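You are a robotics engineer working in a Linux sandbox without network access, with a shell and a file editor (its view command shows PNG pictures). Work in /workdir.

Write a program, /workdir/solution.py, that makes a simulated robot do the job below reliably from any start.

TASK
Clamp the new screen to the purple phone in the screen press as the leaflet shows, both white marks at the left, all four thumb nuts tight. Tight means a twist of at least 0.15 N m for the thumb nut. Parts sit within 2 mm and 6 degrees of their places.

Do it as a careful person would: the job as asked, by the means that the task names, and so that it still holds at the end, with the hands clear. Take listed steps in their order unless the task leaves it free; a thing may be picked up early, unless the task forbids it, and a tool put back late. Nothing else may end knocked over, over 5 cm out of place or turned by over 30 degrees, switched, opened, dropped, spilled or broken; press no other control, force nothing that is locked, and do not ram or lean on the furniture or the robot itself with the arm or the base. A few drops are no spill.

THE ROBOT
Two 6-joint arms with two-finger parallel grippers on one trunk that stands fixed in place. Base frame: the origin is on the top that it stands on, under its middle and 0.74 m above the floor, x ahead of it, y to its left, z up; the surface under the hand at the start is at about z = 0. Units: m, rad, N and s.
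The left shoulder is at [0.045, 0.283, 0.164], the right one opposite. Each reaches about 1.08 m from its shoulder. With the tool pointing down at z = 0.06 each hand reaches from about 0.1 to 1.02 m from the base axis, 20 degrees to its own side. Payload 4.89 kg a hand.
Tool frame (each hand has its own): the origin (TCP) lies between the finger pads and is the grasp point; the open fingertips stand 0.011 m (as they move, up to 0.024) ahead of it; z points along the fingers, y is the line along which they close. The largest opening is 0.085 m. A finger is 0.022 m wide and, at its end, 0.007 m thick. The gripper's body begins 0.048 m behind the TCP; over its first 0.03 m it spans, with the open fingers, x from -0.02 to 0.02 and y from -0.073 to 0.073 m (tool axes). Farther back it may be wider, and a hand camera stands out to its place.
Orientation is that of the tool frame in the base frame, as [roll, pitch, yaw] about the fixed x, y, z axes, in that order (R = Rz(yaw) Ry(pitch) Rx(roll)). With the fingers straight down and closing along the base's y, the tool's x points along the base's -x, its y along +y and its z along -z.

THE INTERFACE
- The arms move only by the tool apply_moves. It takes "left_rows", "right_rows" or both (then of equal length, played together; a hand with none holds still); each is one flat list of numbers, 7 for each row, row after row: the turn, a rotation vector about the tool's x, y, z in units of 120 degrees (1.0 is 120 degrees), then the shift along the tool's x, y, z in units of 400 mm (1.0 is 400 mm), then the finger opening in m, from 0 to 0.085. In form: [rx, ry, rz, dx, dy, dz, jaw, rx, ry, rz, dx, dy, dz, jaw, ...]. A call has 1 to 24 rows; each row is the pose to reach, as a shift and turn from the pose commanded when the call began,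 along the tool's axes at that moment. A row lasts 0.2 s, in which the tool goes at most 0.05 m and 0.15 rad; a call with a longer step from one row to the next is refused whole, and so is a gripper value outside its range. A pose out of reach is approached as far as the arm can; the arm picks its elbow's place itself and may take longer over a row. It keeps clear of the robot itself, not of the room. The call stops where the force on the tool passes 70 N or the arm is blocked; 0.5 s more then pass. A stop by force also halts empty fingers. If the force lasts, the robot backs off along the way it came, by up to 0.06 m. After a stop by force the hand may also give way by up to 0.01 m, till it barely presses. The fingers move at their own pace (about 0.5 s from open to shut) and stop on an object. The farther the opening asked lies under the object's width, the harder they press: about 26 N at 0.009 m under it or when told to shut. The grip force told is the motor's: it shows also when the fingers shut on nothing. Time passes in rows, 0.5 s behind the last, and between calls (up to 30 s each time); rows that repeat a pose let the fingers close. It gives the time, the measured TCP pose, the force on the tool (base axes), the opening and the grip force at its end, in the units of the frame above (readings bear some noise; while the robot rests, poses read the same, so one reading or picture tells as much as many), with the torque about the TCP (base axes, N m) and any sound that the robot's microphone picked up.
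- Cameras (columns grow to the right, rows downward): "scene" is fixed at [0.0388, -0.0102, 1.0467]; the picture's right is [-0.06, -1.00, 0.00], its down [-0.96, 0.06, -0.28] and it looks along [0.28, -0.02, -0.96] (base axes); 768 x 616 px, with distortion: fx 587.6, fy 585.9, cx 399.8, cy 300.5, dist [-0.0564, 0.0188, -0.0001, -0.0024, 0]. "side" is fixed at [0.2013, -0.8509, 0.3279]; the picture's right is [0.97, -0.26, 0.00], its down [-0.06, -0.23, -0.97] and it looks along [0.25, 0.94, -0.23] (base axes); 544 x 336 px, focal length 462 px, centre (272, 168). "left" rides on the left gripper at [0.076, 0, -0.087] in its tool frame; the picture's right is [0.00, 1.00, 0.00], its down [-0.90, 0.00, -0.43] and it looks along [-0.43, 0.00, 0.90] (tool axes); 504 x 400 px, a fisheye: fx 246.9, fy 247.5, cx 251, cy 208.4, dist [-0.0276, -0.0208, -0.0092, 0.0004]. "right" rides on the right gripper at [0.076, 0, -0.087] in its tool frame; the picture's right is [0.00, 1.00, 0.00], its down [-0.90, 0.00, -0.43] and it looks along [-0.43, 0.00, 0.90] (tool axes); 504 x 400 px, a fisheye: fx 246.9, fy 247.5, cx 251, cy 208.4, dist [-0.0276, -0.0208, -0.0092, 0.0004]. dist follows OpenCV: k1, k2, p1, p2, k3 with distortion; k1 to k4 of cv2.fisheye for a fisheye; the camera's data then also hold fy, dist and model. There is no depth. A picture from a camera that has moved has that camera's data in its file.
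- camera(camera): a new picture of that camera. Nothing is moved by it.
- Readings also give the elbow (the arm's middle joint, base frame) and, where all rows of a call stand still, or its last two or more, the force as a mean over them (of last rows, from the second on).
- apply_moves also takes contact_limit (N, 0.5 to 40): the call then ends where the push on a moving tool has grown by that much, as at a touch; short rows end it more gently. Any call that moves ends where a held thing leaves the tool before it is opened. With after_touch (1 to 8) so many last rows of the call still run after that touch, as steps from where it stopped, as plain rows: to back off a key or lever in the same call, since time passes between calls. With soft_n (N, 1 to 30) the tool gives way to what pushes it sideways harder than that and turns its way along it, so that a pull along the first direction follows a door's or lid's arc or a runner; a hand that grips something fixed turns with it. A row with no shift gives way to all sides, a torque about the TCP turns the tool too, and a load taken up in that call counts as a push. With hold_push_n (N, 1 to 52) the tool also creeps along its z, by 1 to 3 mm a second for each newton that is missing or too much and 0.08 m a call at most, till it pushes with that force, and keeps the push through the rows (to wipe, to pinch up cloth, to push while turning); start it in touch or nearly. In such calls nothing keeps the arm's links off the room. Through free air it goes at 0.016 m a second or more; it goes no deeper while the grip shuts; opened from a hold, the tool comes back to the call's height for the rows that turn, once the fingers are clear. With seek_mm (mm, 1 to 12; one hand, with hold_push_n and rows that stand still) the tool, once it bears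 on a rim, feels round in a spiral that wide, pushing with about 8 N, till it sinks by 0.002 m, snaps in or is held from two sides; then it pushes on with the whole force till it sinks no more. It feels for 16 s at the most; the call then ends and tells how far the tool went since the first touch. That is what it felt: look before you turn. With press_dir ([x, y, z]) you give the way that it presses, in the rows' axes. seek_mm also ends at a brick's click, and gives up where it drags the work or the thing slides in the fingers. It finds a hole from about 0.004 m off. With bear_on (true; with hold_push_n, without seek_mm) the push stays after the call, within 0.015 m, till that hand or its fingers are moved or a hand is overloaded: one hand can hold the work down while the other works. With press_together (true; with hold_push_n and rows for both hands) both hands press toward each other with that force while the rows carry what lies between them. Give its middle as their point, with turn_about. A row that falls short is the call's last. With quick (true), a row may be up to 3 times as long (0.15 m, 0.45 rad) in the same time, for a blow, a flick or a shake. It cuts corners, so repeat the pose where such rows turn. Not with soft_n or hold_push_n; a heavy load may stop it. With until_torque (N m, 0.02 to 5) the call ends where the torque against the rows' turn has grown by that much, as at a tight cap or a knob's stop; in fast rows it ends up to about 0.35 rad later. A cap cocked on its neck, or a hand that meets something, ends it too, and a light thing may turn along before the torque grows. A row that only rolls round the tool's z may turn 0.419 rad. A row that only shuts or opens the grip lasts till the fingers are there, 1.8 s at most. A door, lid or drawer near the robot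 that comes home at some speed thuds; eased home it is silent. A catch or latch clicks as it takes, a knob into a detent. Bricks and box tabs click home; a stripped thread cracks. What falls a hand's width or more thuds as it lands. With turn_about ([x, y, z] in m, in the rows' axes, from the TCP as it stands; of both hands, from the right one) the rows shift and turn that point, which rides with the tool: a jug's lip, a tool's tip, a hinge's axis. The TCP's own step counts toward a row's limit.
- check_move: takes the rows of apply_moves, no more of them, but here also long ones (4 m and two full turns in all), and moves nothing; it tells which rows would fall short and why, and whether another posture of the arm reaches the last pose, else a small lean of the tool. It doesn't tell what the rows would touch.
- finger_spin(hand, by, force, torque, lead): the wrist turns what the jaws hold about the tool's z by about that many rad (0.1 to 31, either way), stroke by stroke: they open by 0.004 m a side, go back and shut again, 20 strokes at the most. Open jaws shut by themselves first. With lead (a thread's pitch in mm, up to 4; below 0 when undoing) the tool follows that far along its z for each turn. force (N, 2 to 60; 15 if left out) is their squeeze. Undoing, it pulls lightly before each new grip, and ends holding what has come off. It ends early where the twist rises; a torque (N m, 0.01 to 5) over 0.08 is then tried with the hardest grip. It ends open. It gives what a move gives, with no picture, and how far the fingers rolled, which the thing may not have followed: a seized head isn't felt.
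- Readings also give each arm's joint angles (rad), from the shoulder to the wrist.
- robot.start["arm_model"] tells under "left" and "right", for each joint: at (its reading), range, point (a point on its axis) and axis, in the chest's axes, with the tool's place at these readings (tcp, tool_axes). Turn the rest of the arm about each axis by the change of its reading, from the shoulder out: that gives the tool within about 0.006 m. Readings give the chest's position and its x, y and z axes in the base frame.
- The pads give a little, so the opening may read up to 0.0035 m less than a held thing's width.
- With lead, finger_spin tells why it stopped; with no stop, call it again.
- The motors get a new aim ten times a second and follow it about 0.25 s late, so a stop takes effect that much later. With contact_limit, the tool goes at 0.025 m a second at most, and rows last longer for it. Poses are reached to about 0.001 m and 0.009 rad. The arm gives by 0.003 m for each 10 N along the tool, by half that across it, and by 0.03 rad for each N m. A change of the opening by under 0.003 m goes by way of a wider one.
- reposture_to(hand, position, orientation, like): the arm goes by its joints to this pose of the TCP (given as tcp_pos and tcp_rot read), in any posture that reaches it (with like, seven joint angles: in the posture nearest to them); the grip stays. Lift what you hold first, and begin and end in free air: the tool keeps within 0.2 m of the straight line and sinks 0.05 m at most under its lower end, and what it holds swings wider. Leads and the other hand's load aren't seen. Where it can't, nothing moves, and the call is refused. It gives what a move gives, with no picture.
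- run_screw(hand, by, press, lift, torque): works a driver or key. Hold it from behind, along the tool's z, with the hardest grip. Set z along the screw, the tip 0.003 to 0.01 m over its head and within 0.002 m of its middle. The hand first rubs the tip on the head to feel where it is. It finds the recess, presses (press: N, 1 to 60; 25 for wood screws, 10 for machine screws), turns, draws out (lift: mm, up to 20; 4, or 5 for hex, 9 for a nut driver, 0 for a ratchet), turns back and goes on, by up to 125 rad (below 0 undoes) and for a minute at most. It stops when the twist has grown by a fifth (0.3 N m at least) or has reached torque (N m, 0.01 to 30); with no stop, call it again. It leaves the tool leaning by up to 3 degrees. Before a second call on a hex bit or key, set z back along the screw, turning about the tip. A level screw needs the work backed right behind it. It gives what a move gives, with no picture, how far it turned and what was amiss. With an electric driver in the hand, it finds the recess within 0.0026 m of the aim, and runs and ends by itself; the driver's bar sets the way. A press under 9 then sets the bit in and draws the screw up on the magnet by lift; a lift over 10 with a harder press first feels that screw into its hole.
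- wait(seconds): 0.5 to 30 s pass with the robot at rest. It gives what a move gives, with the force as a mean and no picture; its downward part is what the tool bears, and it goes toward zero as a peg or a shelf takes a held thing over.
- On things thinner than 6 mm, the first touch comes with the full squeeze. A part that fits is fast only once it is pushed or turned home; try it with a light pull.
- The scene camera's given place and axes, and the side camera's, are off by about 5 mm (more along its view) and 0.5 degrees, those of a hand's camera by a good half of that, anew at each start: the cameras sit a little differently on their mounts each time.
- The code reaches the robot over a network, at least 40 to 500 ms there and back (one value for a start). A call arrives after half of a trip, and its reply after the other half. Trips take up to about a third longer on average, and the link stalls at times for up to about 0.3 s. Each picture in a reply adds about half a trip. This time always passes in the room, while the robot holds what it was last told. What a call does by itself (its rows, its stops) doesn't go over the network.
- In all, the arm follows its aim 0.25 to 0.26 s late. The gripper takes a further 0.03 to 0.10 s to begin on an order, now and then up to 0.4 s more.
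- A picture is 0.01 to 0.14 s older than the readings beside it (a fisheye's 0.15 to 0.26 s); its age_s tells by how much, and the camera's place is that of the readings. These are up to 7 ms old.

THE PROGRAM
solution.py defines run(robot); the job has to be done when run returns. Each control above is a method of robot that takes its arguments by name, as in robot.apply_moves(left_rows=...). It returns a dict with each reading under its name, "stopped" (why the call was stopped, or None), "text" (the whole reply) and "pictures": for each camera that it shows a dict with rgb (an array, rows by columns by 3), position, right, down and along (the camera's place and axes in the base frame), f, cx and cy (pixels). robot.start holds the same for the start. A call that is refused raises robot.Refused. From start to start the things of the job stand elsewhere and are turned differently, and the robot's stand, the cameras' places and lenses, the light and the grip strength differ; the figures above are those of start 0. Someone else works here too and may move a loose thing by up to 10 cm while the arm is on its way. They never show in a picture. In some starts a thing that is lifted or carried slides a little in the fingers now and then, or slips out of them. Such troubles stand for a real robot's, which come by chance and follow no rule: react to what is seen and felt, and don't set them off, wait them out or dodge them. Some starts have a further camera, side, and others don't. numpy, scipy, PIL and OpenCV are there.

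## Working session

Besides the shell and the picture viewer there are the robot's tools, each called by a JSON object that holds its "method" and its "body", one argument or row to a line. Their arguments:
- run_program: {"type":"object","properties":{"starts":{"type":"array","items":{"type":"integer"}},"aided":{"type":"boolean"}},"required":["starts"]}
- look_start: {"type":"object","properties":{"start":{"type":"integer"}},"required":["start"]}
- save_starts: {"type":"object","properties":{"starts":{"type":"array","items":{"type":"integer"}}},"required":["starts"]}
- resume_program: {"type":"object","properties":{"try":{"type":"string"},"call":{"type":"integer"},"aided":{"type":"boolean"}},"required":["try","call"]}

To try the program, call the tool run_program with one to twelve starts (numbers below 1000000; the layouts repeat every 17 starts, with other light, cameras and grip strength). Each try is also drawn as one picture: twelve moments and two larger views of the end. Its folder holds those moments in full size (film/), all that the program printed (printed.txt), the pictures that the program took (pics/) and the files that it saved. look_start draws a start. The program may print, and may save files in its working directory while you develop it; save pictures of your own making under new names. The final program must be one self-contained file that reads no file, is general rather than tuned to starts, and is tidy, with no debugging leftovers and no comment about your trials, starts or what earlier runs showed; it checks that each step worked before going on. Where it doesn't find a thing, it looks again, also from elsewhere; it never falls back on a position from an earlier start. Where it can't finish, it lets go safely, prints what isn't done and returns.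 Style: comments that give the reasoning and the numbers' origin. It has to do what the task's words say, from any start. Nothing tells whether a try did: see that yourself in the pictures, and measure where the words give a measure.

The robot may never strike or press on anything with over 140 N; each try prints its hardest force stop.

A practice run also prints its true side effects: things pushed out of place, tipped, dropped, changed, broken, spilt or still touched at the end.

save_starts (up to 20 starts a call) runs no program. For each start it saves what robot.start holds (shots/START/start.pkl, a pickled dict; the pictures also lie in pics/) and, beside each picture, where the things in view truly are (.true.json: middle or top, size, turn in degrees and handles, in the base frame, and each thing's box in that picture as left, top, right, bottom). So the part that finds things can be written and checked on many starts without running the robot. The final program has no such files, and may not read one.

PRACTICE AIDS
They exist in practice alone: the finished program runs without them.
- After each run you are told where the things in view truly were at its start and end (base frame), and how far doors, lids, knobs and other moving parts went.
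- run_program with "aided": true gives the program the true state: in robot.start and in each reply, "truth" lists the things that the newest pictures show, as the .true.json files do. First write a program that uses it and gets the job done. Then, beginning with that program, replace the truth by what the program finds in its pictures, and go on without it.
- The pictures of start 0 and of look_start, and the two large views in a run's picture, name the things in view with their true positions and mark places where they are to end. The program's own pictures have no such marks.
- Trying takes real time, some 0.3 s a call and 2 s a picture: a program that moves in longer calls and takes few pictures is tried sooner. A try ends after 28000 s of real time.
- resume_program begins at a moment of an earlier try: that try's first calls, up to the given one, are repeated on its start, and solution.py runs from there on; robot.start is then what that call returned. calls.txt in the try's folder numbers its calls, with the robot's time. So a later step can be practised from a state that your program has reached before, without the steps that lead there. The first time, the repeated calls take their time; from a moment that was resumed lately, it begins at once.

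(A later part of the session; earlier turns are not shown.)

```bash
cd /workdir && sed -n 275,308p src/20_vision.py; cat src/30_motion.py src/35_grips.py
```

```text
    along = np.outer(np.linspace(-0.19, 0.19, 16), [0, 1, 0])
    rise = np.outer(np.linspace(0.02, 0.12, 5), slope)
    paper = np.vstack([along + 0.014 * slope] + [rise + [0, s * (LEAFLET_HALF - 0.007), 0] for s in (1, -1)])
    bare = np.vstack([along - [0.010, 0, 0]] + [rise + [0, s * (LEAFLET_HALF + 0.007), 0] for s in (1, -1)])
    best = np.array([bench.p[0] + 0.2, bench.p[1], 0.0])
    for spans, counts in (((0.09, 0.15, 0.35), (19, 31, 15)), ((0.012, 0.016, 0.05), (9, 9, 9))):
        trials = best + corners(*[np.linspace(-s, s, n) for s, n in zip(spans, counts)])
        cos, sin = np.cos(trials[:, 2:]), np.sin(trials[:, 2:])
        total, count = 0, 0
        for view in views:
            pale, seen = [], True
            for points in (paper, bare):
                x, y, z = points.T
                tone, shown = view.sample(np.stack([trials[:, :1] + cos * x - sin * y,
                                                    trials[:, 1:2] + sin * x + cos * y, z + 0 * cos], -1))
                pale.append(np.clip(tone[..., 1] - tone[..., 0], -0.05, 0.15) + 0.3 * np.clip(tone[..., 2], -0.4, 0.3))
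                seen = seen & shown
            total = total + (np.clip(pale[0] - pale[1], -0.1, 0.2) * seen).sum(1)
            count = count + seen.sum(1)
        score = total / np.maximum(count, 0.7 * np.max(count) + 1)
        best = trials[score.argmax()]
    return Pose.flat(best[0], best[1], 0, best[2]) if score.max() > 0.07 else None


# --------------------------------------------------------------------------------------
# Measuring parts: their edges are fitted to the picture's, to a fraction of a pixel
# --------------------------------------------------------------------------------------
# Mixes of red, green, blue and log(blue/green) that rise on leaving a region of that colour.
# The last holds in the fingers' shadow too. ANY takes a change of whatever kind, for surfaces
# that mirror the light.
DARK, BRIGHT, ANY = (0.33, 0.33, 0.33, 0), (-0.33, -0.33, -0.33, 0), (0, 0, 0, 0)
RED, ORANGE, YELLOW = (-0.8, 0.8, 0, 0), (-0.7, 0, 0.7, 0), (0, 0, 0, 60)




# --------------------------------------------------------------------------------------
# Moving one arm
# --------------------------------------------------------------------------------------
OPEN = 0.085
CAMERA_AXIS = np.array([-0.43, 0.0, 0.9028])
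CAMERA_MOUNT = Pose([0.0762, 0, -0.0867], np.array([[0, 1, 0], np.cross(CAMERA_AXIS, [0, 1, 0]), CAMERA_AXIS]).T)


class Arm:
    def __init__(self, robot, side):
        self.robot, self.side, self.link = robot, side, Linkage(side)
        self.mount, self.calibrated = CAMERA_MOUNT, False
        self.opening = OPEN                         # as last ordered
        self.load = None                            # the held part, in the tool frame
        self.load_seen = None                       # its pose there as the camera gave it
        self.read(robot.start)

    def read(self, reply):
        position, angles, force, self.gap = [
            reply[f'{self.side}_{name}'] for name in ('tcp_pos', 'tcp_rot', 'wrist_force', 'finger_gap')]
        self.tool = Pose(position, Rotation.from_euler('xyz', angles).as_matrix())
        self.force = np.array(force)
        return reply

    @property
    def config(self):
        return self.link.config(self.tool)

    @property
    def holding(self):
        return self.gap > 0.6 * SIZE[self.load.kind][1]

    def play(self, poses, **options):
        """One row for each pose. Rows count from the measured pose, so each call also takes out
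        what the joints' friction left over from the last one. Tells why it stopped, if it did."""
        rows = []
        for pose in poses:
            step = self.tool.inverse() @ pose
            rows += [*turn_of(step.R) / np.radians(120), *step.p / 0.4, self.opening]
        rows = {self.side + '_rows': [float(value) for value in rows]}
        stopped = self.read(self.robot.apply_moves(**rows, **options))['stopped']
        if self.load and not self.holding:
            raise Trouble(f'the {self.load.kind} slipped out of the fingers')
        return stopped

    def slide(self, goal, stride=0.02, **options):
        """A short way in a straight line."""
        shift, spin = goal.p - self.tool.p, turn_of(self.tool.R.T @ goal.R)
        count = int(min(24, max(np.linalg.norm(shift) / stride, np.linalg.norm(spin) / 0.1) + 1))
        return self.play([Pose(self.tool.p + shift * s, self.tool.R @ turn(spin * s))
                          for s in np.arange(1, count + 1) / count], **options)

    def settle(self, goal, within=0.0007):
        """The joints stick, leaving up to 6 mm after a move; a few corrections leave under 1 mm."""
        for gain in (1.0, 0.8, 0.7, 0.6) + (0.8, 0.6) * 3 * (within < 0.0006):
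            level = abs((self.tool.p - goal.p)[2]) < max(within, 0.001)
            if level and self.tool.apart(goal) < within and np.abs(turn_of(self.tool.R.T @ goal.R)).max() < 0.01:
                break
            self.slide(self.towards(goal, gain))

    def towards(self, goal, gain=1.0):
        """The aim for a correction. The wrist's joints move in jumps of 0.009 rad, so asking
        for less than half of that would only make them hunt."""
        miss = self.tool.inverse() @ goal
        spin = turn_of(miss.R)
        return self.tool.nudged(gain * np.r_[miss.p, spin * (np.abs(spin) > 0.006)])

    def set_jaws(self, opening):
        self.opening = opening
        self.play([self.tool] * 2)

    def rest(self):
        """Half a second at rest, which outlasts a picture's age. Gives the mean force."""
        self.read(self.robot.wait(seconds=0.5))
        return self.force


# --------------------------------------------------------------------------------------
# Keeping clear of the room, the trunk and the other arm
# --------------------------------------------------------------------------------------
TRAVEL = 0.115                  # TCP height at which fingers and load clear the finished press
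FLOOR = 0.074                   # nothing of the hand or its load dips under this on the way
# The robot refuses poses whose balls come nearer than about this to its own links, its
# other arm and its trunk. The last margin covers the furniture's uncertain place.
OWN_GAP, ARM_GAP, TRUNK_GAP, ROOM_GAP = 0.040, 0.045, 0.012, 0.008
STRIDES = np.array([0.5, 1.0, 1.0, 0.2, 0.2, 0.06])  # what a change of configuration costs


def upright(roll):
    """Waypoints: configurations with the fingers down, to pass through or to wait in."""
    return corners(np.arange(-1.75, 2.0, 0.35), (0.16, 0.26, 0.38, 0.52), (0.22, 0.34, 0.48, 0.64),
                   [0], [np.pi / 2], [roll])


def carried(opening, load=None):
    """Balls round the hand and what it holds, in the tool frame."""
    if load is None:
        return hand_balls(opening)
    length, width, height = SIZE[load.kind]
    spots = load.pose.out(corners(np.linspace(-0.5, 0.5, 5) * (length - 0.008),
                                  np.array([-0.5, 0.5]) * (width - 0.008), [height / 2]))
    return np.vstack([hand_balls(opening), np.c_[spots, np.full(len(spots), 0.007)]])


class Planner:
    def __init__(self, bench, arms):
        self.bench, self.arms = bench, arms

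    def other(self, arm):
        return self.arms[arm is self.arms[0]]

    @staticmethod
    def hand(arm):
        return carried(arm.gap if arm.load else arm.opening, arm.load)

    def body(self, arm):
        centres, radii = arm.link.balls(arm.config, self.hand(arm))
        return centres[0], radii

    def margins(self, arm, configs, hand, both=False):
        """Per configuration, the room left beyond the margins: to the robot itself and to the
        furniture. Unless `both`, the other arm is taken to be out of the way, but for its foot."""
        configs = np.atleast_2d(configs)
        allowed = np.isfinite(configs).all(1)
        configs = np.nan_to_num(configs)
        centres, radii = arm.link.balls(configs, hand)
        others, other_radii = self.body(self.other(arm))
        count = None if both else Linkage.FOOT
        moving, outer, inner = slice(Linkage.FOOT, None), slice(Linkage.OUTER, None), slice(Linkage.INNER)
        links = slice(Linkage.INNER, -len(hand))
        own = [ball_gap(centres[:, outer], radii[outer], centres[:, inner], radii[inner]) - OWN_GAP,
               ball_gap(centres, radii, others[:count], other_radii[:count]) - ARM_GAP,
               ball_gap(centres, radii, TRUNK[:, :3], TRUNK[:, 3]) - TRUNK_GAP]
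        room = [(box.distance(centres[:, moving]) - radii[moving]).min(1) - ROOM_GAP for box in self.bench.furniture]
        room.append((centres[:, links, 2] - radii[links]).min(1) - FLOOR)
        return np.min(own, 0), np.where(allowed & arm.link.in_range(configs), np.min(room, 0), -1.0)

    def slack(self, arm, configs, hand, both=False):
        return np.minimum(*self.margins(arm, configs, hand, both))

    def cost(self, arm, poses, opening, low=(), load=None):
        """How awkward it is to work at these tool poses, the first of them among the `low`
        things; infinite if it can't be done. The weights make a close shave by 5 mm count as
        much as a lean of a radian or a long way round."""
        configs = np.array([arm.link.config(pose) for pose in poses])
        own, room = self.margins(arm, configs, carried(opening, load))
        # The robot guards against touching itself, so there a near miss is worth a last try.
        if min(room.min(), own.min() + 0.012, own[-1]) < 0:
            return np.inf
        slack, hand = min(own.min(), room.min()), hand_balls(opening)
        balls = poses[0].out(hand[:, :3])
        gap = min([(box.distance(balls) - hand[:, 3]).min() for box in low], default=1.0)
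        across = (poses[0].p * arm.link.mirror)[1]              # into the other arm's half
        return (30 * max(0.025 - slack, 0) + 200 * (max(-slack, 0) + max(0.004 - gap, 0))
                + np.arccos(min(-poses[0].R[2, 2], 1)) + 3 * max(across - 0.12, 0)
                + 0.4 * np.linalg.norm((configs[-1] - arm.config) * STRIDES))

    @staticmethod
    def line(arm, start, end):
        """Configurations along a straight line, a row apart: 0.04 m and 0.13 rad at most."""
        count = 1
        while True:
            configs = np.linspace(start, end, count + 1)
            places, axes = arm.link.frames(configs)[-2:]
            turns = np.arccos(np.clip(((axes[1:] * axes[:-1]).sum((1, 2)) - 1) / 2, -1, 1))
            excess = max(np.linalg.norm(np.diff(places, axis=0), axis=1).max() / 0.04, turns.max() / 0.13)
            if excess <= 1:
                return configs
            count = int(count * excess) + 1

    def passable(self, arm, start, end, hand, both):
        configs = self.line(arm, start, end)
        configs = np.linspace(start, end, 2 * len(configs) - 1)
        slack = self.slack(arm, configs, hand, both)
        places, axes = arm.link.frames(configs)[-2:]
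        lowest = (places[:, 2:] + axes[:, 2] @ hand[:, :3].T - hand[:, 3]).min(1)
        # On its way the hand strays by some 8 mm, but a tight start or goal must be left or reached.
        return (slack.min() > min(0.012, slack[0], slack[-1]) - 0.002
                and lowest.min() > min(FLOOR, lowest[0] - 0.002))

    def route(self, arm, goal, both):
        """Configurations to pass on the way to the configuration `goal`, or None. The shortest
        way in hops between waypoints is checked, a blocked hop struck out, and so on."""
        start, hand = arm.config, self.hand(arm)
        if self.slack(arm, goal, hand, both)[0] < 0:
            return None
        if self.passable(arm, start, goal, hand, both):
            return [start, goal]
        near = corners((-0.2, 0, 0.2), (-0.07, 0, 0.07), (0, 0.08), [0], [0], [0])
        nodes = np.vstack([start + near, goal + near, upright(start[5]), upright(goal[5])])
        nodes = np.vstack([start, goal, nodes[self.slack(arm, nodes, hand, both) > 0.015]])
        lengths = np.linalg.norm((nodes[:, None] - nodes) * STRIDES, axis=-1)
        lengths += 3 * lengths ** 2 + 0.04
        verdicts = {(0, 1): False}

        def clear(i, j):
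            if (i, j) not in verdicts:
                verdicts[i, j] = self.passable(arm, nodes[i], nodes[j], hand, both)
            return verdicts[i, j]

        for _ in range(120):
            total, before = dijkstra(lengths, indices=0, return_predecessors=True)
            if np.isinf(total[1]):
                break
            path = [1]
            while path[0]:
                path.insert(0, before[path[0]])
            blocked = next((hop for hop in zip(path, path[1:]) if not clear(*hop)), None)
            if blocked is None:
                short = [0]
                while short[-1] != 1:
                    short.append(next(j for j in path[::-1] if j != short[-1] and clear(short[-1], j)))
                return nodes[short]
            lengths[blocked] = 0
        return None

    def follow(self, arm, route):
        """Leg by leg, so that the motors' lag cuts no corner."""
        for end in route[1:]:
            while True:
                configs = self.line(arm, arm.config, end)[1:]
                poses = [arm.link.pose(config) for config in configs[:22]]     # under half a turn a call
                stopped = arm.play(poses)
                if stopped or np.linalg.norm(arm.tool.p - poses[-1].p) > 0.02:
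                    raise Trouble(f'the {arm.side} arm fell short on its way ({stopped or "out of reach"})')
                if len(configs) <= 22:
                    break

    def refuges(self, arm, centres, radii):
        """Up to four waypoints well away from these balls, best first; none if the arm is so
        already. Its shoulder can't get far, so there a small gap has to do."""
        hand = self.hand(arm)
        spots = upright(arm.config[5])
        spots = np.vstack([arm.config, spots[self.slack(arm, spots, hand) > 0.02]])
        own, own_radii = arm.link.balls(spots, hand)
        inner, outer = slice(Linkage.FOOT, Linkage.INNER), slice(Linkage.INNER, None)
        near, far = np.array([[ball_gap(balls[None, some], own_radii[some], centres, radii)[0]
                               for some in (inner, outer)] for balls in own]).T
        if near[0] > 0.065 and far[0] > 0.09:
            return []
        merit = (np.minimum(far, 0.22) + 8 * np.minimum(np.minimum(near, far), 0.07)
                 - 0.12 * np.linalg.norm((spots - spots[0]) * STRIDES, axis=1))
        return [spots[k] for k in np.argsort(-merit)[:4] if merit[k] > merit[0] + 0.01]

    def stand_aside(self, arm, centres, radii):
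        """Take an arm away from these balls. False if all ways are blocked."""
        spots = self.refuges(arm, centres, radii)
        for spot in spots:
            route = self.route(arm, spot, True)
            if route is not None:
                self.follow(arm, route)
                return True
        return not spots

    def swept(self, arm, route, then=()):
        """The balls of an arm all along a route and at some further tool poses."""
        configs = [np.linspace(a, b, 4)[1:] for a, b in zip(route, route[1:])] + [arm.link.config(p) for p in then]
        centres, radii = arm.link.balls(np.vstack(configs), self.hand(arm))
        return centres.reshape(-1, 3), np.tile(radii, len(centres))

    def travel(self, arm, pose, then=()):
        """Take an arm to a tool pose, after clearing the other from its way and from the
        poses that it will work at `then`."""
        goal, other = arm.link.config(pose), self.other(arm)
        route = self.route(arm, goal, False)
        if route is not None:
            needed = self.swept(arm, route, then)
            if not self.stand_aside(other, *needed):        # then this arm has to give way first
                self.stand_aside(arm, *self.swept(other, [other.config, self.refuges(other, *needed)[0]]))
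                self.stand_aside(other, *needed)
            route = self.route(arm, goal, True)
        if route is None:
            raise Trouble(f'no clear way for the {arm.side} arm')
        self.follow(arm, route)


# --------------------------------------------------------------------------------------
# Choosing grips
# --------------------------------------------------------------------------------------
# Height of the shut fingertips over a part's underside: low enough to hold it well, high
# enough to clear what it is set on. The 2 mm screen is safe only with the tips a bit below it.
TIP_HEIGHT = {'phone': 0.0015, 'screen': -0.001, 'pad': 0.0, 'plate': 0.0015,
              'bar': 0.0025, 'buffer': 0.0025, 'nut': 0.003}
LEANS = (0.0, 0.3, -0.3, 0.55, -0.55, 0.8, -0.8)
HALF_TURN = Pose.flat(0, 0, 0, np.pi)


def opening_for(kind):
    """Wide enough to go over a part with 7 mm to spare on each side."""
    return SIZE[kind][1] + 0.014


def holds(kind, lean):
    """Tool poses, in a part's frame, that grip it across its width. A leaning finger holds by
    its lower corner. A bar is light enough to be taken off its middle."""
    headings = np.arange(16) * np.pi / 8 if kind in RINGS else (0, np.pi)
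    corner = [-0.007 * np.sign(lean), 0, tip_reach(SIZE[kind][1])]
    height = TIP_HEIGHT[kind] + 0.004 * abs(np.sin(lean))
    for heading, x in itertools.product(headings, (0, 0.025, -0.025) if kind == 'bar' else [0]):
        axes = tool_axes(heading, lean)
        yield Pose([x, 0, height] - axes @ corner, axes)


def alike(kind, pose):
    """The poses in which a part is as good as in this one."""
    count = 12 if kind in RINGS else 1 if kind in ('phone', 'screen') else 2
    return [pose @ Pose.flat(0, 0, 0, 2 * np.pi * k / count) for k in range(count)]


def way_up(pose, direction):
    """Poses from this one along a direction up to the travelling height."""
    length = max(TRAVEL - pose.p[2], 0.02) / direction[2]
    return [pose.moved(direction * length * share) for share in (0, 0.3, 0.65, 1)]


def way_out(grip):
    return way_up(grip, -grip.R[:, 2])


def all_round(pose):
    """A tool pose at other turns about its own axis, as when it spins a nut."""
    return [pose @ Pose.flat(0, 0, 0, angle) for angle in (-np.pi / 2, np.pi / 2, np.pi)]


class Chooser:
    """Picks the arm and the tool poses that leave the most room."""

    def __init__(self, bench, planner):
        self.bench, self.planner = bench, planner
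        self.failed = []                            # (arm, tool pose) of grips that didn't work

    def above(self, foot, but=None):
        """The low things that fingers could meet beside a part standing at this height."""
        return [box for box in self.bench.low_things(but) if box.top > foot + 0.0025]

    def pick_cost(self, arm, part, hold, low):
        grip = part.pose @ hold
        tried = sum(other is arm and pose.apart(grip) < 0.02 and np.linalg.norm(turn_of(pose.R.T @ grip.R)) < 0.5
                    for other, pose in self.failed)
        return (self.planner.cost(arm, way_out(grip), opening_for(part.kind), low)
                + 20 * abs(hold.p[0]) * (part.kind == 'bar') + tried)

    def placing(self, arm, load, seats):
        """(cost, seat) of the best of these places for a held part."""
        options = [(np.inf, None)]
        for seat in seats:
            low = self.above(seat.p[2])
            for pose in alike(load.kind, seat):
                way = way_up(pose @ load.pose.inverse(), UP)
                options.append((self.planner.cost(arm, way, opening_for(load.kind), low, load), pose))
        return min(options, key=lambda option: option[0])

    def picking(self, part, seats, arms, leans=LEANS):
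        """(cost, arm, hold, direct) for a part. It isn't direct where that hold can't reach any
        seat, so that the part has to be set down on the way and taken anew."""
        best = (np.inf, None, None, False)
        low = self.above(part.pose.p[2], part)
        for lean, arm in itertools.product(leans, arms):
            if abs(lean) > best[0]:
                break
            options = sorted(((self.pick_cost(arm, part, hold, low), hold) for hold in holds(part.kind, lean)),
                             key=lambda option: option[0])
            for cost, hold in options[:1 if part.kind in RINGS else None]:
                if cost < best[0]:
                    spinnable = part.kind != 'nut' or lean == 0
                    onward = self.placing(arm, Part(part.kind, hold.inverse()), seats)[0] if spinnable else np.inf
                    total = cost + min(onward, 3)
                    if total < best[0]:
                        best = (total, arm, hold, onward < 3)
        return best

    def resting_place(self, arm, seats):
        """A bare spot where the arm can set its load down and from which some arm can take it
        upright to a seat."""
        kind, here = arm.load.kind, arm.tool @ arm.load.pose
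        things = self.bench.low_things() + self.bench.furniture
        xs, ys = self.bench.region()
        spots = corners(np.arange(xs[0] + 0.12, xs[1], 0.025), np.arange(*ys, 0.025), [0])
        room = np.min([box.distance(spots) for box in things], 0) - SIZE[kind][0] / 2
        spots = spots[room > 0.025]
        order = np.linalg.norm(spots - self.bench.press.p, axis=1) + 0.5 * np.linalg.norm(spots - here.p, axis=1)
        best = (np.inf, None)
        for spot in spots[np.argsort(order)[:150:3]]:
            cost, pose = self.placing(arm, arm.load, [Pose.flat(*spot, here.yaw + k) for k in
                                                     ([0] if kind in RINGS else (0, np.pi / 2, np.pi))])
            if cost < best[0]:
                onward, _, _, direct = self.picking(Part(kind, pose), seats, self.planner.arms, [0.0])
                if direct and cost + onward < best[0]:
                    best = (cost + onward, pose)
            if best[0] < 1.5 + np.arccos(min(-arm.tool.R[2, 2], 1)):
                break
        return best[1]

    def viewpoints(self, point, distance, arms):
        """(cost, arm, tool pose) with the point that far along the tool's axis, best first."""
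        options = []
        for arm, heading, lean in itertools.product(arms, np.arange(8) * np.pi / 4, (0.0, 0.35, -0.35, 0.7)):
            axes = tool_axes(heading, lean)
            pose = Pose(point - axes[:, 2] * distance / np.cos(lean), axes)
            options.append((self.planner.cost(arm, [pose], OPEN), arm, pose))
        return sorted((option for option in options if np.isfinite(option[0])), key=lambda option: option[0])
```

```bash
cd /workdir && cat src/37_sight.py
```

```text
# --------------------------------------------------------------------------------------
# Looking
# --------------------------------------------------------------------------------------
# How far a pose may differ from its guess (shifts, then turns, in the part's axes).
TILTED = (0.01, 0.01, 0.008, 0.15, 0.15, 0.2)
HELD = (0.002, 0.0002, 0.0006, 0.005, 0.015, 0.004)     # the pads fix it across its width
SLID = (0.008, 0.0005, 0.004, 0.02, 0.2, 0.01)
SEATED = (0.002, 0.002, 0.0005, 1e-5, 1e-5, 0.005)
PRESS_AT_REST = (0.0015, 0.0015, 1e-5, 1e-5, 1e-5, 0.012)


def better_fit(view, kind, guess, snug, loose):
    """(pose, share) by the snug prior, unless the loose one fits clearly better."""
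    pose, share, _ = measure(view, kind, guess, snug)
    other, other_share, _ = measure(view, kind, guess, loose, reaches=(12, 8, 5, 3, 2, 2))
    return (other, other_share) if other_share > share + 0.15 else (pose, share)


class Cameras:
    def __init__(self, robot, arms):
        self.robot, self.arms = robot, {arm.side: arm for arm in arms}
        self.names = [name for name in ('scene', 'left', 'right') if name in robot.start['pictures']]
        self.shifts = {}                            # corrections of the fixed camera's place
        self.beige = {}

    def view(self, name, picture):
        """The picture with the robot's own body masked out."""
        arm = self.arms.get(name)
        view = View(picture, arm, arm and arm.tool)
        view.given = view.given.moved(self.shifts.get(name, 0))
        balls = [TRUNK]
        for other in self.arms.values():
            centres, radii = other.link.balls(other.config, hand_balls(other.gap))
            balls.append(np.c_[centres[0], radii][:Linkage.OUTER if other is arm else None])
        fingers = [arm.tool.out(solid) for solid in finger_solids(arm.gap)] if arm else []
        view.hidden = view.masked([ball[:3] + ball[3] * BALL_SKIN for ball in np.vstack(balls)] + fingers)
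        self.beige[name] = view.balance(self.beige.get(name))
        return view

    def look(self, name):
        self.arms.get(name, self.arms['left']).rest()
        return self.view(name, self.robot.camera(camera=name)['pictures'][name])

    def find_bench(self, views):
        """The bench as placed by the mats, or None. A view may take one mat for the other, so
        the views vote; the hands' nearer cameras count most and set the fixed one right."""
        seen = [(name, score * (3 if view.arm else 1), pose) for name, view in views.items()
                for score, pose in match(view, 'mats', (0.15, 0.5), (-0.45, 0.45), 0.0, least=0.3)]
        groups = [[other for other in seen if other[2].apart(one[2]) < 0.03] for one in seen]
        group = max(groups, key=lambda group: (len(group), sum(weight for _, weight, _ in group)), default=[])
        if len(group) < 2:
            return None
        middle = np.average([pose.p for _, _, pose in group], 0, [weight for _, weight, _ in group])
        for name, _, pose in group:
            if name not in self.arms:
                self.shifts[name] = middle - pose.p
                views[name].given = views[name].given.moved(middle - pose.p)
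        return Bench(Pose(middle), find_leaflet(views.values(), Pose(middle)))


class Lookout:
    """Keeps what is known of the bench up to date, moving the hands' cameras as needed."""

    def __init__(self, cameras, chooser):
        self.cameras, self.chooser = cameras, chooser
        self.bench, self.planner = chooser.bench, chooser.planner
        self.label_known = False

    def sweep(self, near):
        """Yields ever more views of the worktop: the fixed camera's, now that the arms stand
        elsewhere, then the hands' from 0.26 m up, beginning round the point `near`."""
        yield self.cameras.look('scene'), None
        (x0, x1), (y0, y1) = self.bench.region()
        spots = corners(np.linspace(x0 + 0.15, x1 - 0.11, 3), np.linspace(y0 + 0.13, y1 - 0.13, 4), [0])
        spots = spots[np.argsort(np.linalg.norm(spots - near, axis=1))]
        for spot in [near * [1, 1, 0], *spots]:
            # Where the hand can't stand over a spot, it does so higher up or nearer to the mats.
            stands = ((spot + share * (self.bench.frame.p - spot), height)
                      for share in (0, 0.3, 0.6) for height in (0.22, 0.32))
            options = next(filter(None, (self.chooser.viewpoints(*stand, self.planner.arms) for stand in stands)), [])
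            for _, arm, pose in options[:1]:
                self.planner.travel(arm, pose)
                yield self.cameras.look(arm.side), spot

    def find_press(self, views):
        """The press's rough pose from these views, else from further ones."""
        found = [self.bench.spot_press(view, hidden=self.bench.clutter_mask(view)) for view in views]
        further = (self.bench.spot_press(view) for view, _ in self.sweep(self.bench.frame.p))
        best = max(filter(None, found), key=lambda one: one[0], default=None) or next(filter(None, further), None)
        if best is None:
            raise Trouble("the press can't be found")
        self.bench.press = best[1]

    def press_near(self, view, hidden=None):
        """The press's rough pose, if its shape shows within 0.13 m of its last place."""
        last = self.bench.press
        found = self.bench.spot_press(view, last.p, 0.13, hidden)
        return found and Pose.flat(*found[1].p, last.yaw + wrap(found[1].yaw - last.yaw, np.pi))

    def track_press(self, view, load=None):
        """Measure the press anew. It stands loose, so where its edges aren't near their last
        place, its shape is sought farther off."""
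        bench, last = self.bench, self.bench.press
        kind = 'filled press' if bench.fitted else 'press'
        covers = [Part(part.kind, last @ part.pose) for part in bench.fitted if part.kind not in SLABS]
        covers += [Part(load.kind, view.tool @ load.pose)] if load else []
        hidden = view.masked([Box.standing(part.pose, np.add(SIZE[part.kind], [0.004, 0.004, 0])).corners
                              for part in covers])
        pose, share, _ = measure(view, kind, last, PRESS_AT_REST, hidden)
        guess = self.press_near(view, hidden) if share < 0.6 else None
        if guess:
            pose, share, _ = max((pose, share, None), measure(view, kind, guess, LYING, hidden), key=lambda fit: fit[1])
        if share < 0.45:
            raise Trouble("the press doesn't show where it was")
        bench.press = pose

    def calibrate(self, arm):
        """Before an arm's first work, view the press from three sides. That sets its camera
        right, and the first time it also tells on which side the press's label is."""
        if arm.calibrated:
            return
        views = []
        for _, _, pose in self.chooser.viewpoints(self.bench.press.p + 0.02 * UP, 0.10, [arm]):
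            if len(views) < 3 and all(abs(wrap(pose.yaw - view.tool.yaw)) > 1.3 for view in views):
                self.planner.travel(arm, pose)
                views.append(self.cameras.look(arm.side))
                self.bench.press = self.press_near(views[-1]) or self.bench.press
        if len(views) > 1:                          # else this arm only fetches parts for the other
            press, share = calibrate(arm, views, self.bench.press, 'filled press' if self.bench.fitted else 'press')
            if share < 0.5:
                raise Trouble(f"the {arm.side} camera's views of the press don't agree")
            contrast = 1.0 if self.label_known else sum(label_contrast(view, press) for view in views)
            if abs(contrast) < 0.05:
                raise Trouble("the press's label doesn't show")
            self.bench.press, self.label_known = press if contrast > 0 else press @ HALF_TURN, True
            for view in views:
                self.bench.notice(view, press.p, 0.17)
        arm.calibrated = True

    def candidate(self, kind, near):
        """The loose part of this kind that was seen best; searches if none is known."""
        views = self.sweep(near)
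        while not any(part.kind == kind for part in self.bench.loose):
            view, spot = next(views, (None, None))
            if view is None:
                raise Trouble(f"a {kind} can't be found")
            self.bench.notice(view, spot, np.inf if spot is None else 0.26)
        return max((part for part in self.bench.loose if part.kind == kind), key=lambda part: part.score)

    def locate(self, arm, part):
        """Measure a part from close by. It may have been moved by 0.1 m since it was seen."""
        view = self.cameras.look(arm.side)
        self.bench.notice(view, part.pose.p, 0.13)
        near = [other for other in self.bench.loose if other.kind == part.kind and other.pose.apart(part.pose) < 0.18]
        found = min(near, key=lambda other: other.pose.apart(part.pose), default=None)
        if found is None:
            raise Trouble(f'the {part.kind} is no longer where it was seen')
        if part.kind in RINGS:
            found.pose, share, _ = measure(view, part.kind, found.pose)
        else:                                       # after a fall it may lean on something
            found.pose, share = better_fit(view, part.kind, found.pose, LYING, TILTED)
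        if share < 0.4 and found.pose.apart(part.pose) < 0.03:
            self.bench.loose.remove(found)
            raise Trouble(f'what looked like a {part.kind} has other edges')
        return found

    def note_load(self, arm):
        """See how the part looks in the fingers before it is lifted. This close, the camera is
        off by a millimetre, so later pictures count only by how they differ from this one."""
        pose, share = better_fit(self.cameras.look(arm.side), arm.load.kind, arm.tool @ arm.load.pose, HELD, SLID)
        arm.load_seen = arm.tool.inverse() @ pose if share > 0.4 else arm.load.pose
        if np.linalg.norm(arm.load_seen.p - arm.load.pose.p) > 0.003:   # the fingers pushed it
            arm.load.pose = arm.load_seen

    def check_load(self, arm):
        """Measure whether the part has slid in the fingers, and the press under it."""
        view = self.cameras.look(arm.side)
        pose, share = better_fit(view, arm.load.kind, arm.tool @ arm.load_seen, HELD, SLID)
        seen = arm.tool.inverse() @ pose
        slide = arm.load_seen.inverse() @ seen
        if share > 0.4 and (np.linalg.norm(slide.p) > 0.0008 or np.linalg.norm(turn_of(slide.R)) > 0.025):
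            arm.load.pose, arm.load_seen = arm.load.pose @ slide, seen
        self.track_press(view, arm.load)

    def verify(self, arm, part):
        """See that a part which was felt to go home is there now that the hand has left it."""
        view = self.cameras.look(arm.side)
        self.track_press(view)
        # A seated screen's edges can't be told from the phone's rim, but its mark can.
        model = 'screen mark' if part.kind == 'screen' else part.kind
        pose, share, _ = measure(view, model, self.bench.press @ part.pose, SEATED, reaches=(5, 3, 2, 2))
        seen = self.bench.press.inverse() @ pose
        if part.kind == 'phone' and share > 0.7 and seen.apart(part.pose) < 0.0015:
            part.pose = Pose.flat(*np.clip(seen.p[:2], -0.0005, 0.0005), SEAT['phone'])
        return seen, share
```

```bash
cd /workdir && cat src/40_job.py src/50_run.py
```

```text
# --------------------------------------------------------------------------------------
# The job
# --------------------------------------------------------------------------------------
FACING = -np.pi / 2             # the press's yaw with its label towards the robot
ORDER = SLABS + ('bar',) + RINGS
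PITCH = 1.0                     # mm, of the 6 mm studs
RUN_DOWN = 26.0                 # rad: 4.1 mm of the 5.4 mm from a thread's start to the buffer
TWISTS = (0.07, 0.14, 0.22)     # N m; the last is half as much again as asked, against noise
FAST_ANGLE = 0.8                # rad: the fingers give this much on a nut that doesn't turn
TRIES = 6
# Pushes (N) that count as a touch. Parts that fit the nest closely rub on it with 4 N.
TOUCH = {'phone': 9, 'screen': 4, 'pad': 9, 'plate': 9, 'bar': 6, 'buffer': 6, 'nut': 4}
# Heights over the seat that count as home where that is more than 2 mm. The fingertips meet
# the phone before the screen does; a nut drops 3.5 mm over the stud's end before its thread bites.
HOME = {'screen': 0.005, 'nut': 0.0078}


class Job:
    def __init__(self, robot):
        self.robot = robot
        self.arms = [Arm(robot, 'left'), Arm(robot, 'right')]
        self.cameras = Cameras(robot, self.arms)
        self.bench = self.planner = self.chooser = self.lookout = None
        self.last_seen = {}                         # where to begin a search for each kind
        self.tight = False

    def survey(self):
        """Find the bench, the press and what parts show. Where the start's pictures don't do,
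        the hands draw up and back, which frees the fixed camera's view and widens their own."""
        views = {name: self.cameras.view(name, self.robot.start['pictures'][name]) for name in self.cameras.names}
        self.bench = self.cameras.find_bench(views)
        for _ in range(2):
            if self.bench is None:
                for arm in self.arms:
                    arm.slide(arm.tool.moved(0.05 * UP + 0.15 * (arm.link.base - arm.tool.p) * [1, 1, 0]))
                views = {name: self.cameras.look(name) for name in self.cameras.names}
                self.bench = self.cameras.find_bench(views)
        if self.bench is None:
            raise Trouble("the mats can't be found")
        self.planner = Planner(self.bench, self.arms)
        self.chooser = Chooser(self.bench, self.planner)
        self.lookout = Lookout(self.cameras, self.chooser)
        self.lookout.find_press(views.values())
        for view in views.values():
            self.bench.notice(view)

    def persist(self, step, *arguments):
        """Do a step; after trouble, get clear and try again."""
        for attempt in range(TRIES):
            try:
                if attempt:
                    self.recover()
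                return step(*arguments)
            except (Trouble, self.robot.Refused) as trouble:
                print(f'Trouble: {trouble}')
        raise Trouble(f'{TRIES} tries failed')

    def rise(self, arm, direction=UP):
        if arm.tool.p[2] < TRAVEL - 0.005:
            way = way_up(arm.tool, direction)
            arm.slide(arm.tool.moved(0.012 * direction), 0.004)     # slowly past the walls and studs
            arm.slide(way[-1])

    def let_go(self, arm):
        """Open the fingers and draw them up. Gives the part where it was left."""
        part = Part(arm.load.kind, arm.tool @ arm.load.pose, 1.0)
        arm.load = None
        arm.set_jaws(opening_for(part.kind))
        self.rise(arm)
        return part

    def recover(self):
        """Leave both hands empty at travelling height."""
        for arm in self.arms:
            if arm.load and arm.holding:
                self.rise(arm)
                self.set_down(arm)
            elif arm.load:                          # the call ended where the part fell
                self.last_seen[arm.load.kind], arm.load = arm.tool.p, None
                self.rise(arm)
                self.bench.notice(self.cameras.look(arm.side), arm.tool.p, 0.19)
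            elif arm.tool.p[2] < TRAVEL - 0.005:
                arm.set_jaws(min(OPEN, max(arm.opening, arm.gap + 0.01)))
                self.rise(arm, -arm.tool.R[:, 2])

    # ---- the press ----
    def face_press(self):
        """Tell which way round the press stands, and turn it if its label doesn't face the
        robot: the leaflet's left and the robot's left are then the same."""
        arm = self.chooser.viewpoints(self.bench.press.p + 0.02 * UP, 0.10, self.arms)[0][1]
        self.lookout.calibrate(arm)
        centre = self.bench.press.p
        for _ in range(4):
            angle = wrap(FACING - self.bench.press.yaw)
            if abs(angle) < np.pi / 4:
                return
            self.turn_press(centre, angle if abs(angle) < 1.8 else angle / 2)
        raise Trouble("the press doesn't turn")

    def turn_press(self, centre, angle):
        """Hold one end of the nest and turn the press flat on the bench (lifted, it would sag in
        the fingers), round a point near `centre` where its corners pass the things beside it."""
        def swing(pivot, grip):
            press = self.bench.press
            return [Pose.flat(*pivot, press.yaw + angle * share) @ grip for share in np.linspace(0, 1, 19)]

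        rim = np.c_[rectangle(*SIZE['press'][:2], 0.002, 0.012)[:, :2], np.zeros(40)]
        beside = self.bench.mats + [part.box for part in self.bench.loose]

        def squeeze(pivot):
            swept = np.vstack([pose.out(rim) for pose in swing(pivot, Pose([0, 0, 0.001]))])
            return 0.1 * np.linalg.norm(pivot - centre) - min(0.012, *(box.distance(swept).min() for box in beside))

        pivot = min(centre + corners(*[np.linspace(-0.024, 0.024, 7)] * 2, [0]), key=squeeze)
        # The nest's end is 0.077 m across; at this height the tips stay 2 mm over the base.
        grips = [Pose([x, 0, 0.0325], tool_axes(heading)) for x in (-0.0635, 0.0635) for heading in (0, np.pi)]

        def awkward(option):
            arm, grip = option
            poses = [self.bench.press @ grip] + swing(pivot, grip)
            rolls = np.array([arm.link.config(pose)[5] for pose in poses])
            unwinds = np.abs(np.diff(rolls)).max() > 1
            return np.inf if unwinds else self.planner.cost(arm, poses + way_up(poses[0], UP), OPEN)

        arm, grip = min(itertools.product(self.arms, grips), key=awkward)
        if np.isinf(awkward((arm, grip))):
            raise Trouble('no arm can turn the press')
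        self.lookout.calibrate(arm)
        arm.opening = OPEN
        self.planner.travel(arm, way_up(self.bench.press @ grip, UP)[-1], swing(pivot, grip)[::6])
        self.lookout.track_press(self.cameras.look(arm.side))
        self.go_down(arm, self.bench.press @ grip, 0.02)
        arm.set_jaws(0.0)
        if abs(arm.gap - 2 * NEST_OUTER[1]) > 0.004:
            raise Trouble('the fingers missed the nest')
        poses = swing(pivot, grip)
        stopped = arm.slide(poses[0], 0.005) or arm.play(poses[1:])
        self.bench.press = Pose.flat(*(arm.tool @ grip.inverse()).p[:2], 0, (arm.tool @ grip.inverse()).yaw)
        arm.set_jaws(OPEN)
        self.rise(arm)
        self.lookout.track_press(self.cameras.look(arm.side))
        if stopped:
            raise Trouble(f'turning the press was stopped ({stopped})')

    # ---- taking a part ----
    def go_down(self, arm, grip, height):
        """Bring the open fingers along their axis to a grip, aiming anew at that height over it."""
        before = grip.moved(grip.R[:, 2] * height / grip.R[2, 2])
        arm.slide(before.moved(-0.02 * grip.R[:, 2]))
        touched = arm.slide(before, contact_limit=6)
        if not touched:
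            arm.settle(before, 0.0015)
            touched = arm.slide(grip, 0.004, contact_limit=6)
        if (arm.tool.p - grip.p)[2] > 0.004:
            self.chooser.failed.append((arm, grip))
            raise Trouble('the fingers met something on their way down' if touched else 'the arm fell short')
        if not touched:
            arm.settle(grip, 0.0008)

    def reach_for(self, kind, seats):
        """Bring a hand over a part of this kind. Gives (arm, part, hold, direct) once the part
        has been measured from about where the best grip begins."""
        part = self.lookout.candidate(kind, self.last_seen.get(kind, self.bench.press.p))
        seen_by = None
        for _ in range(5):
            self.last_seen[kind] = part.pose.p
            _, arm, hold, direct = self.chooser.picking(part, seats, self.arms)
            if arm is None:
                self.bench.loose.remove(part)
                raise Trouble(f'no arm can reach the {kind}')
            way = way_out(part.pose @ hold)
            close = arm is seen_by and np.linalg.norm(way[-1].p - arm.tool.p) < 0.03
            self.lookout.calibrate(arm)
            arm.opening = opening_for(kind)
            self.planner.travel(arm, way[-1], way)
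            if close:
                return arm, part, hold, direct
            part, seen_by = self.lookout.locate(arm, part), arm
        raise Trouble(f'the {kind} keeps changing its place')

    def pick(self, arm, part, hold):
        grip, (_, width, height) = part.pose @ hold, SIZE[part.kind]
        self.go_down(arm, grip, height + 0.004)
        arm.set_jaws(0.0)
        if not -0.004 < arm.gap - width < 0.0025:
            self.chooser.failed.append((arm, grip))
            raise Trouble(f'the fingers shut to {arm.gap:.4f} m, which is not the width of the {part.kind}')
        # The pads centre and square the part; along and into them it stays where it lay.
        axes = hold.R.T @ turn(UP * hold.yaw * (part.kind in RINGS))
        arm.load = Part(part.kind, Pose(arm.tool.into(part.pose.p) * [1, 0, 1], axes))
        self.bench.loose = [other for other in self.bench.loose if other.pose.apart(part.pose) > 0.01]
        self.lookout.note_load(arm)
        self.rise(arm, -grip.R[:, 2])

    # ---- putting it down ----
    def carry(self, arm, seat):
        way = way_up(seat @ arm.load.pose.inverse(), UP)
        self.planner.travel(arm, way[-1], way + all_round(way[0]) * (arm.load.kind == 'nut'))

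    def hover(self, arm, seat, height, within=0.001):
        """Hold the load still with its underside at this height over a seat."""
        goal = seat.moved(UP * (height - seat.p[2])) @ arm.load.pose.inverse()
        if arm.slide(goal, 0.01, contact_limit=6):
            raise Trouble(f'the {arm.load.kind} met something on its way down')
        arm.settle(goal, within)

    def lower(self, arm, seat):
        """Go down till the load touches or is 1.5 mm under its seat, giving way to what pushes
        it sideways. Gives the height over the seat at which it ends."""
        goal = seat @ arm.load.pose.inverse()
        arm.slide(arm.towards(goal.moved(-0.0015 * UP)), 0.001, soft_n=1.5, contact_limit=TOUCH[arm.load.kind])
        return (arm.tool.p - goal.p)[2]

    def feel(self, arm, seat):
        """Let the load, which rests on a rim or a stud's end, feel round for its way in."""
        arm.play([arm.tool] * 3, hold_push_n=10, seek_mm=4, press_dir=(-arm.tool.R[2]).tolist())
        return ((arm.tool @ arm.load.pose).p - seat.p)[2]

    def set_down(self, arm):
        """Lay the load on a bare spot, to be taken anew from there."""
        seats = [self.bench.press @ seat for seat in self.bench.seats(arm.load.kind)]
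        spot = self.chooser.resting_place(arm, seats)
        if spot is None:
            raise Trouble(f'no place to set the {arm.load.kind} down')
        self.carry(arm, spot)
        self.hover(arm, spot, 0.012, 0.003)
        self.lower(arm, spot)
        self.bench.loose.append(self.let_go(arm))

    def insert(self, arm, seat):
        """Put the load into the nest or over the studs; `seat` is in the press's frame."""
        kind = arm.load.kind
        entry, home = NEST_TOP if kind in SLABS else STUD_TOP, HOME.get(kind, 0.002)
        for _ in range(3):
            for height in sorted({STUD_TOP, entry}, reverse=True):
                self.hover(arm, self.bench.press @ seat, height + 0.008, 0.003)
                self.lookout.check_load(arm)
            goal = self.bench.press @ seat
            self.hover(arm, goal, entry + 0.003, 0.0007)
            if self.lower(arm, goal) < home or kind != 'screen' and self.feel(arm, goal) < home:
                return
        raise Trouble(f"the {kind} doesn't go into its place")

    def fit(self, kind):
        """Fetch the next part of this kind and put it in its place."""
        for _ in range(3):
            seats = [self.bench.press @ seat for seat in self.bench.seats(kind)]
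            arm, part, hold, direct = self.reach_for(kind, seats)
            self.pick(arm, part, hold)
            goal = self.chooser.placing(arm, arm.load, seats)[1] if direct else None
            if goal is not None:
                break
            self.set_down(arm)
        else:
            raise Trouble(f"the {kind} can't be brought to the press")
        seat = self.bench.press.inverse() @ goal
        self.carry(arm, goal)
        self.insert(arm, seat)
        if kind == 'screen':                        # nothing guides it, and its recess leaves 0.7 mm
            self.hover(arm, self.bench.press @ seat, (arm.tool @ arm.load.pose).p[2] + 0.0008, 0.0004)
        if kind == 'nut':
            self.run_down(arm)
        else:
            self.let_go(arm)
        self.bench.fitted.append(Part(kind, seat))
        self.lookout.verify(arm, self.bench.fitted[-1])

    # ---- the nuts ----
    def spin(self, arm, angle, torque):
        """Turn the nut between the fingers clockwise by this angle, or till it takes this twist.
        Gives how far the fingers went, and whether the twist was reached."""
        arm.load, arm.opening, total = None, opening_for('nut'), 0.0
        for _ in range(3):                          # a call lasts for about three turns
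            reply = arm.read(self.robot.finger_spin(hand=arm.side, by=angle - total, torque=torque, lead=PITCH))
            total, why = total + reply['fingers rolled'], reply['stopped']
            if why or total > angle - 1:
                break
        if why and 'twist' not in why and 'too hard' not in why:
            raise Trouble(f'turning a nut was stopped ({why})')
        return total, bool(why)

    def run_down(self, arm):
        """Spin a nut down to just over its buffer. Tightened alone, it would lever the bar's
        other end up so far that no nut could be started there."""
        _, resisted = self.spin(arm, RUN_DOWN, TWISTS[0])
        self.rise(arm)

    def tighten(self, seat, torque):
        """Twist a nut to the torque. Gives the angle that this took."""
        while self.bench.missing('nut'):
            self.fit('nut')
        options = [(arm, hold) for arm in self.arms if arm.calibrated for hold in holds('nut', 0.0)]
        arm, hold = min(options, key=lambda option: self.planner.cost(
            option[0], way_out(self.bench.press @ seat @ option[1]), opening_for('nut')))
        arm.opening = opening_for('nut')
        way = way_out(self.bench.press @ seat @ hold)
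        self.planner.travel(arm, way[-1], way + all_round(way[0]))
        self.lookout.verify(arm, min((part for part in self.bench.fitted if part.kind == 'nut'),
                                     key=lambda part: part.pose.apart(seat)))
        self.go_down(arm, self.bench.press @ seat.moved(0.0005 * UP) @ hold, 0.016)
        angle, resisted = self.spin(arm, 18, torque)
        self.rise(arm)
        if not resisted:
            raise Trouble('a nut turns without getting tight')
        return angle

    def tighten_all(self):
        """Crosswise and by stages, so that the screen is pressed evenly. Tightening one nut
        eases others, so the rounds go on till none of them turns any more."""
        seats = [Pose.flat(*STUDS[k], SEAT['nut']) for k in (0, 3, 1, 2)]
        for torque in TWISTS + TWISTS[-1:] * 3:
            angles = [self.persist(self.tighten, seat, torque) for seat in seats]
            if torque == TWISTS[-1] and max(angles) < FAST_ANGLE:
                self.tight = True
                return
        raise Trouble('the nuts keep turning')

    def withdraw(self):
        """End with both hands empty and well over the bench. A part that can't be taken to a
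        bare spot is set down straight below."""
        try:
            if self.lookout:
                self.recover()
        except (Trouble, self.robot.Refused) as trouble:
            print(f'Trouble: {trouble}')
        for arm in self.arms:
            held, arm.load = arm.load, None
            if held:
                arm.slide(Pose(arm.tool.p * [1, 1, 0], arm.tool.R), 0.005, contact_limit=4)
                arm.set_jaws(opening_for(held.kind))
            self.rise(arm)
            if arm.tool.p[2] < 0.2:
                arm.slide(arm.tool.moved(0.06 * UP), contact_limit=10)

    def undone(self):
        left = [f'fit the {kind} ({self.bench.missing(kind) if self.bench else COUNT[kind]} to go)'
                for kind in ORDER if not self.bench or self.bench.missing(kind)]
        return left + ['tighten the nuts'] * (not self.tight)

    def work(self):
        self.survey()
        self.persist(self.face_press)
        for kind in ORDER:
            while self.bench.missing(kind):
                self.persist(self.fit, kind)
        self.tighten_all()


def run(robot):
    job = Job(robot)
    try:
        job.work()
    except (Trouble, robot.Refused) as trouble:
        print(f'Giving up: {trouble}. Not done: {", ".join(job.undone())}.')
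    finally:
        job.withdraw()
```

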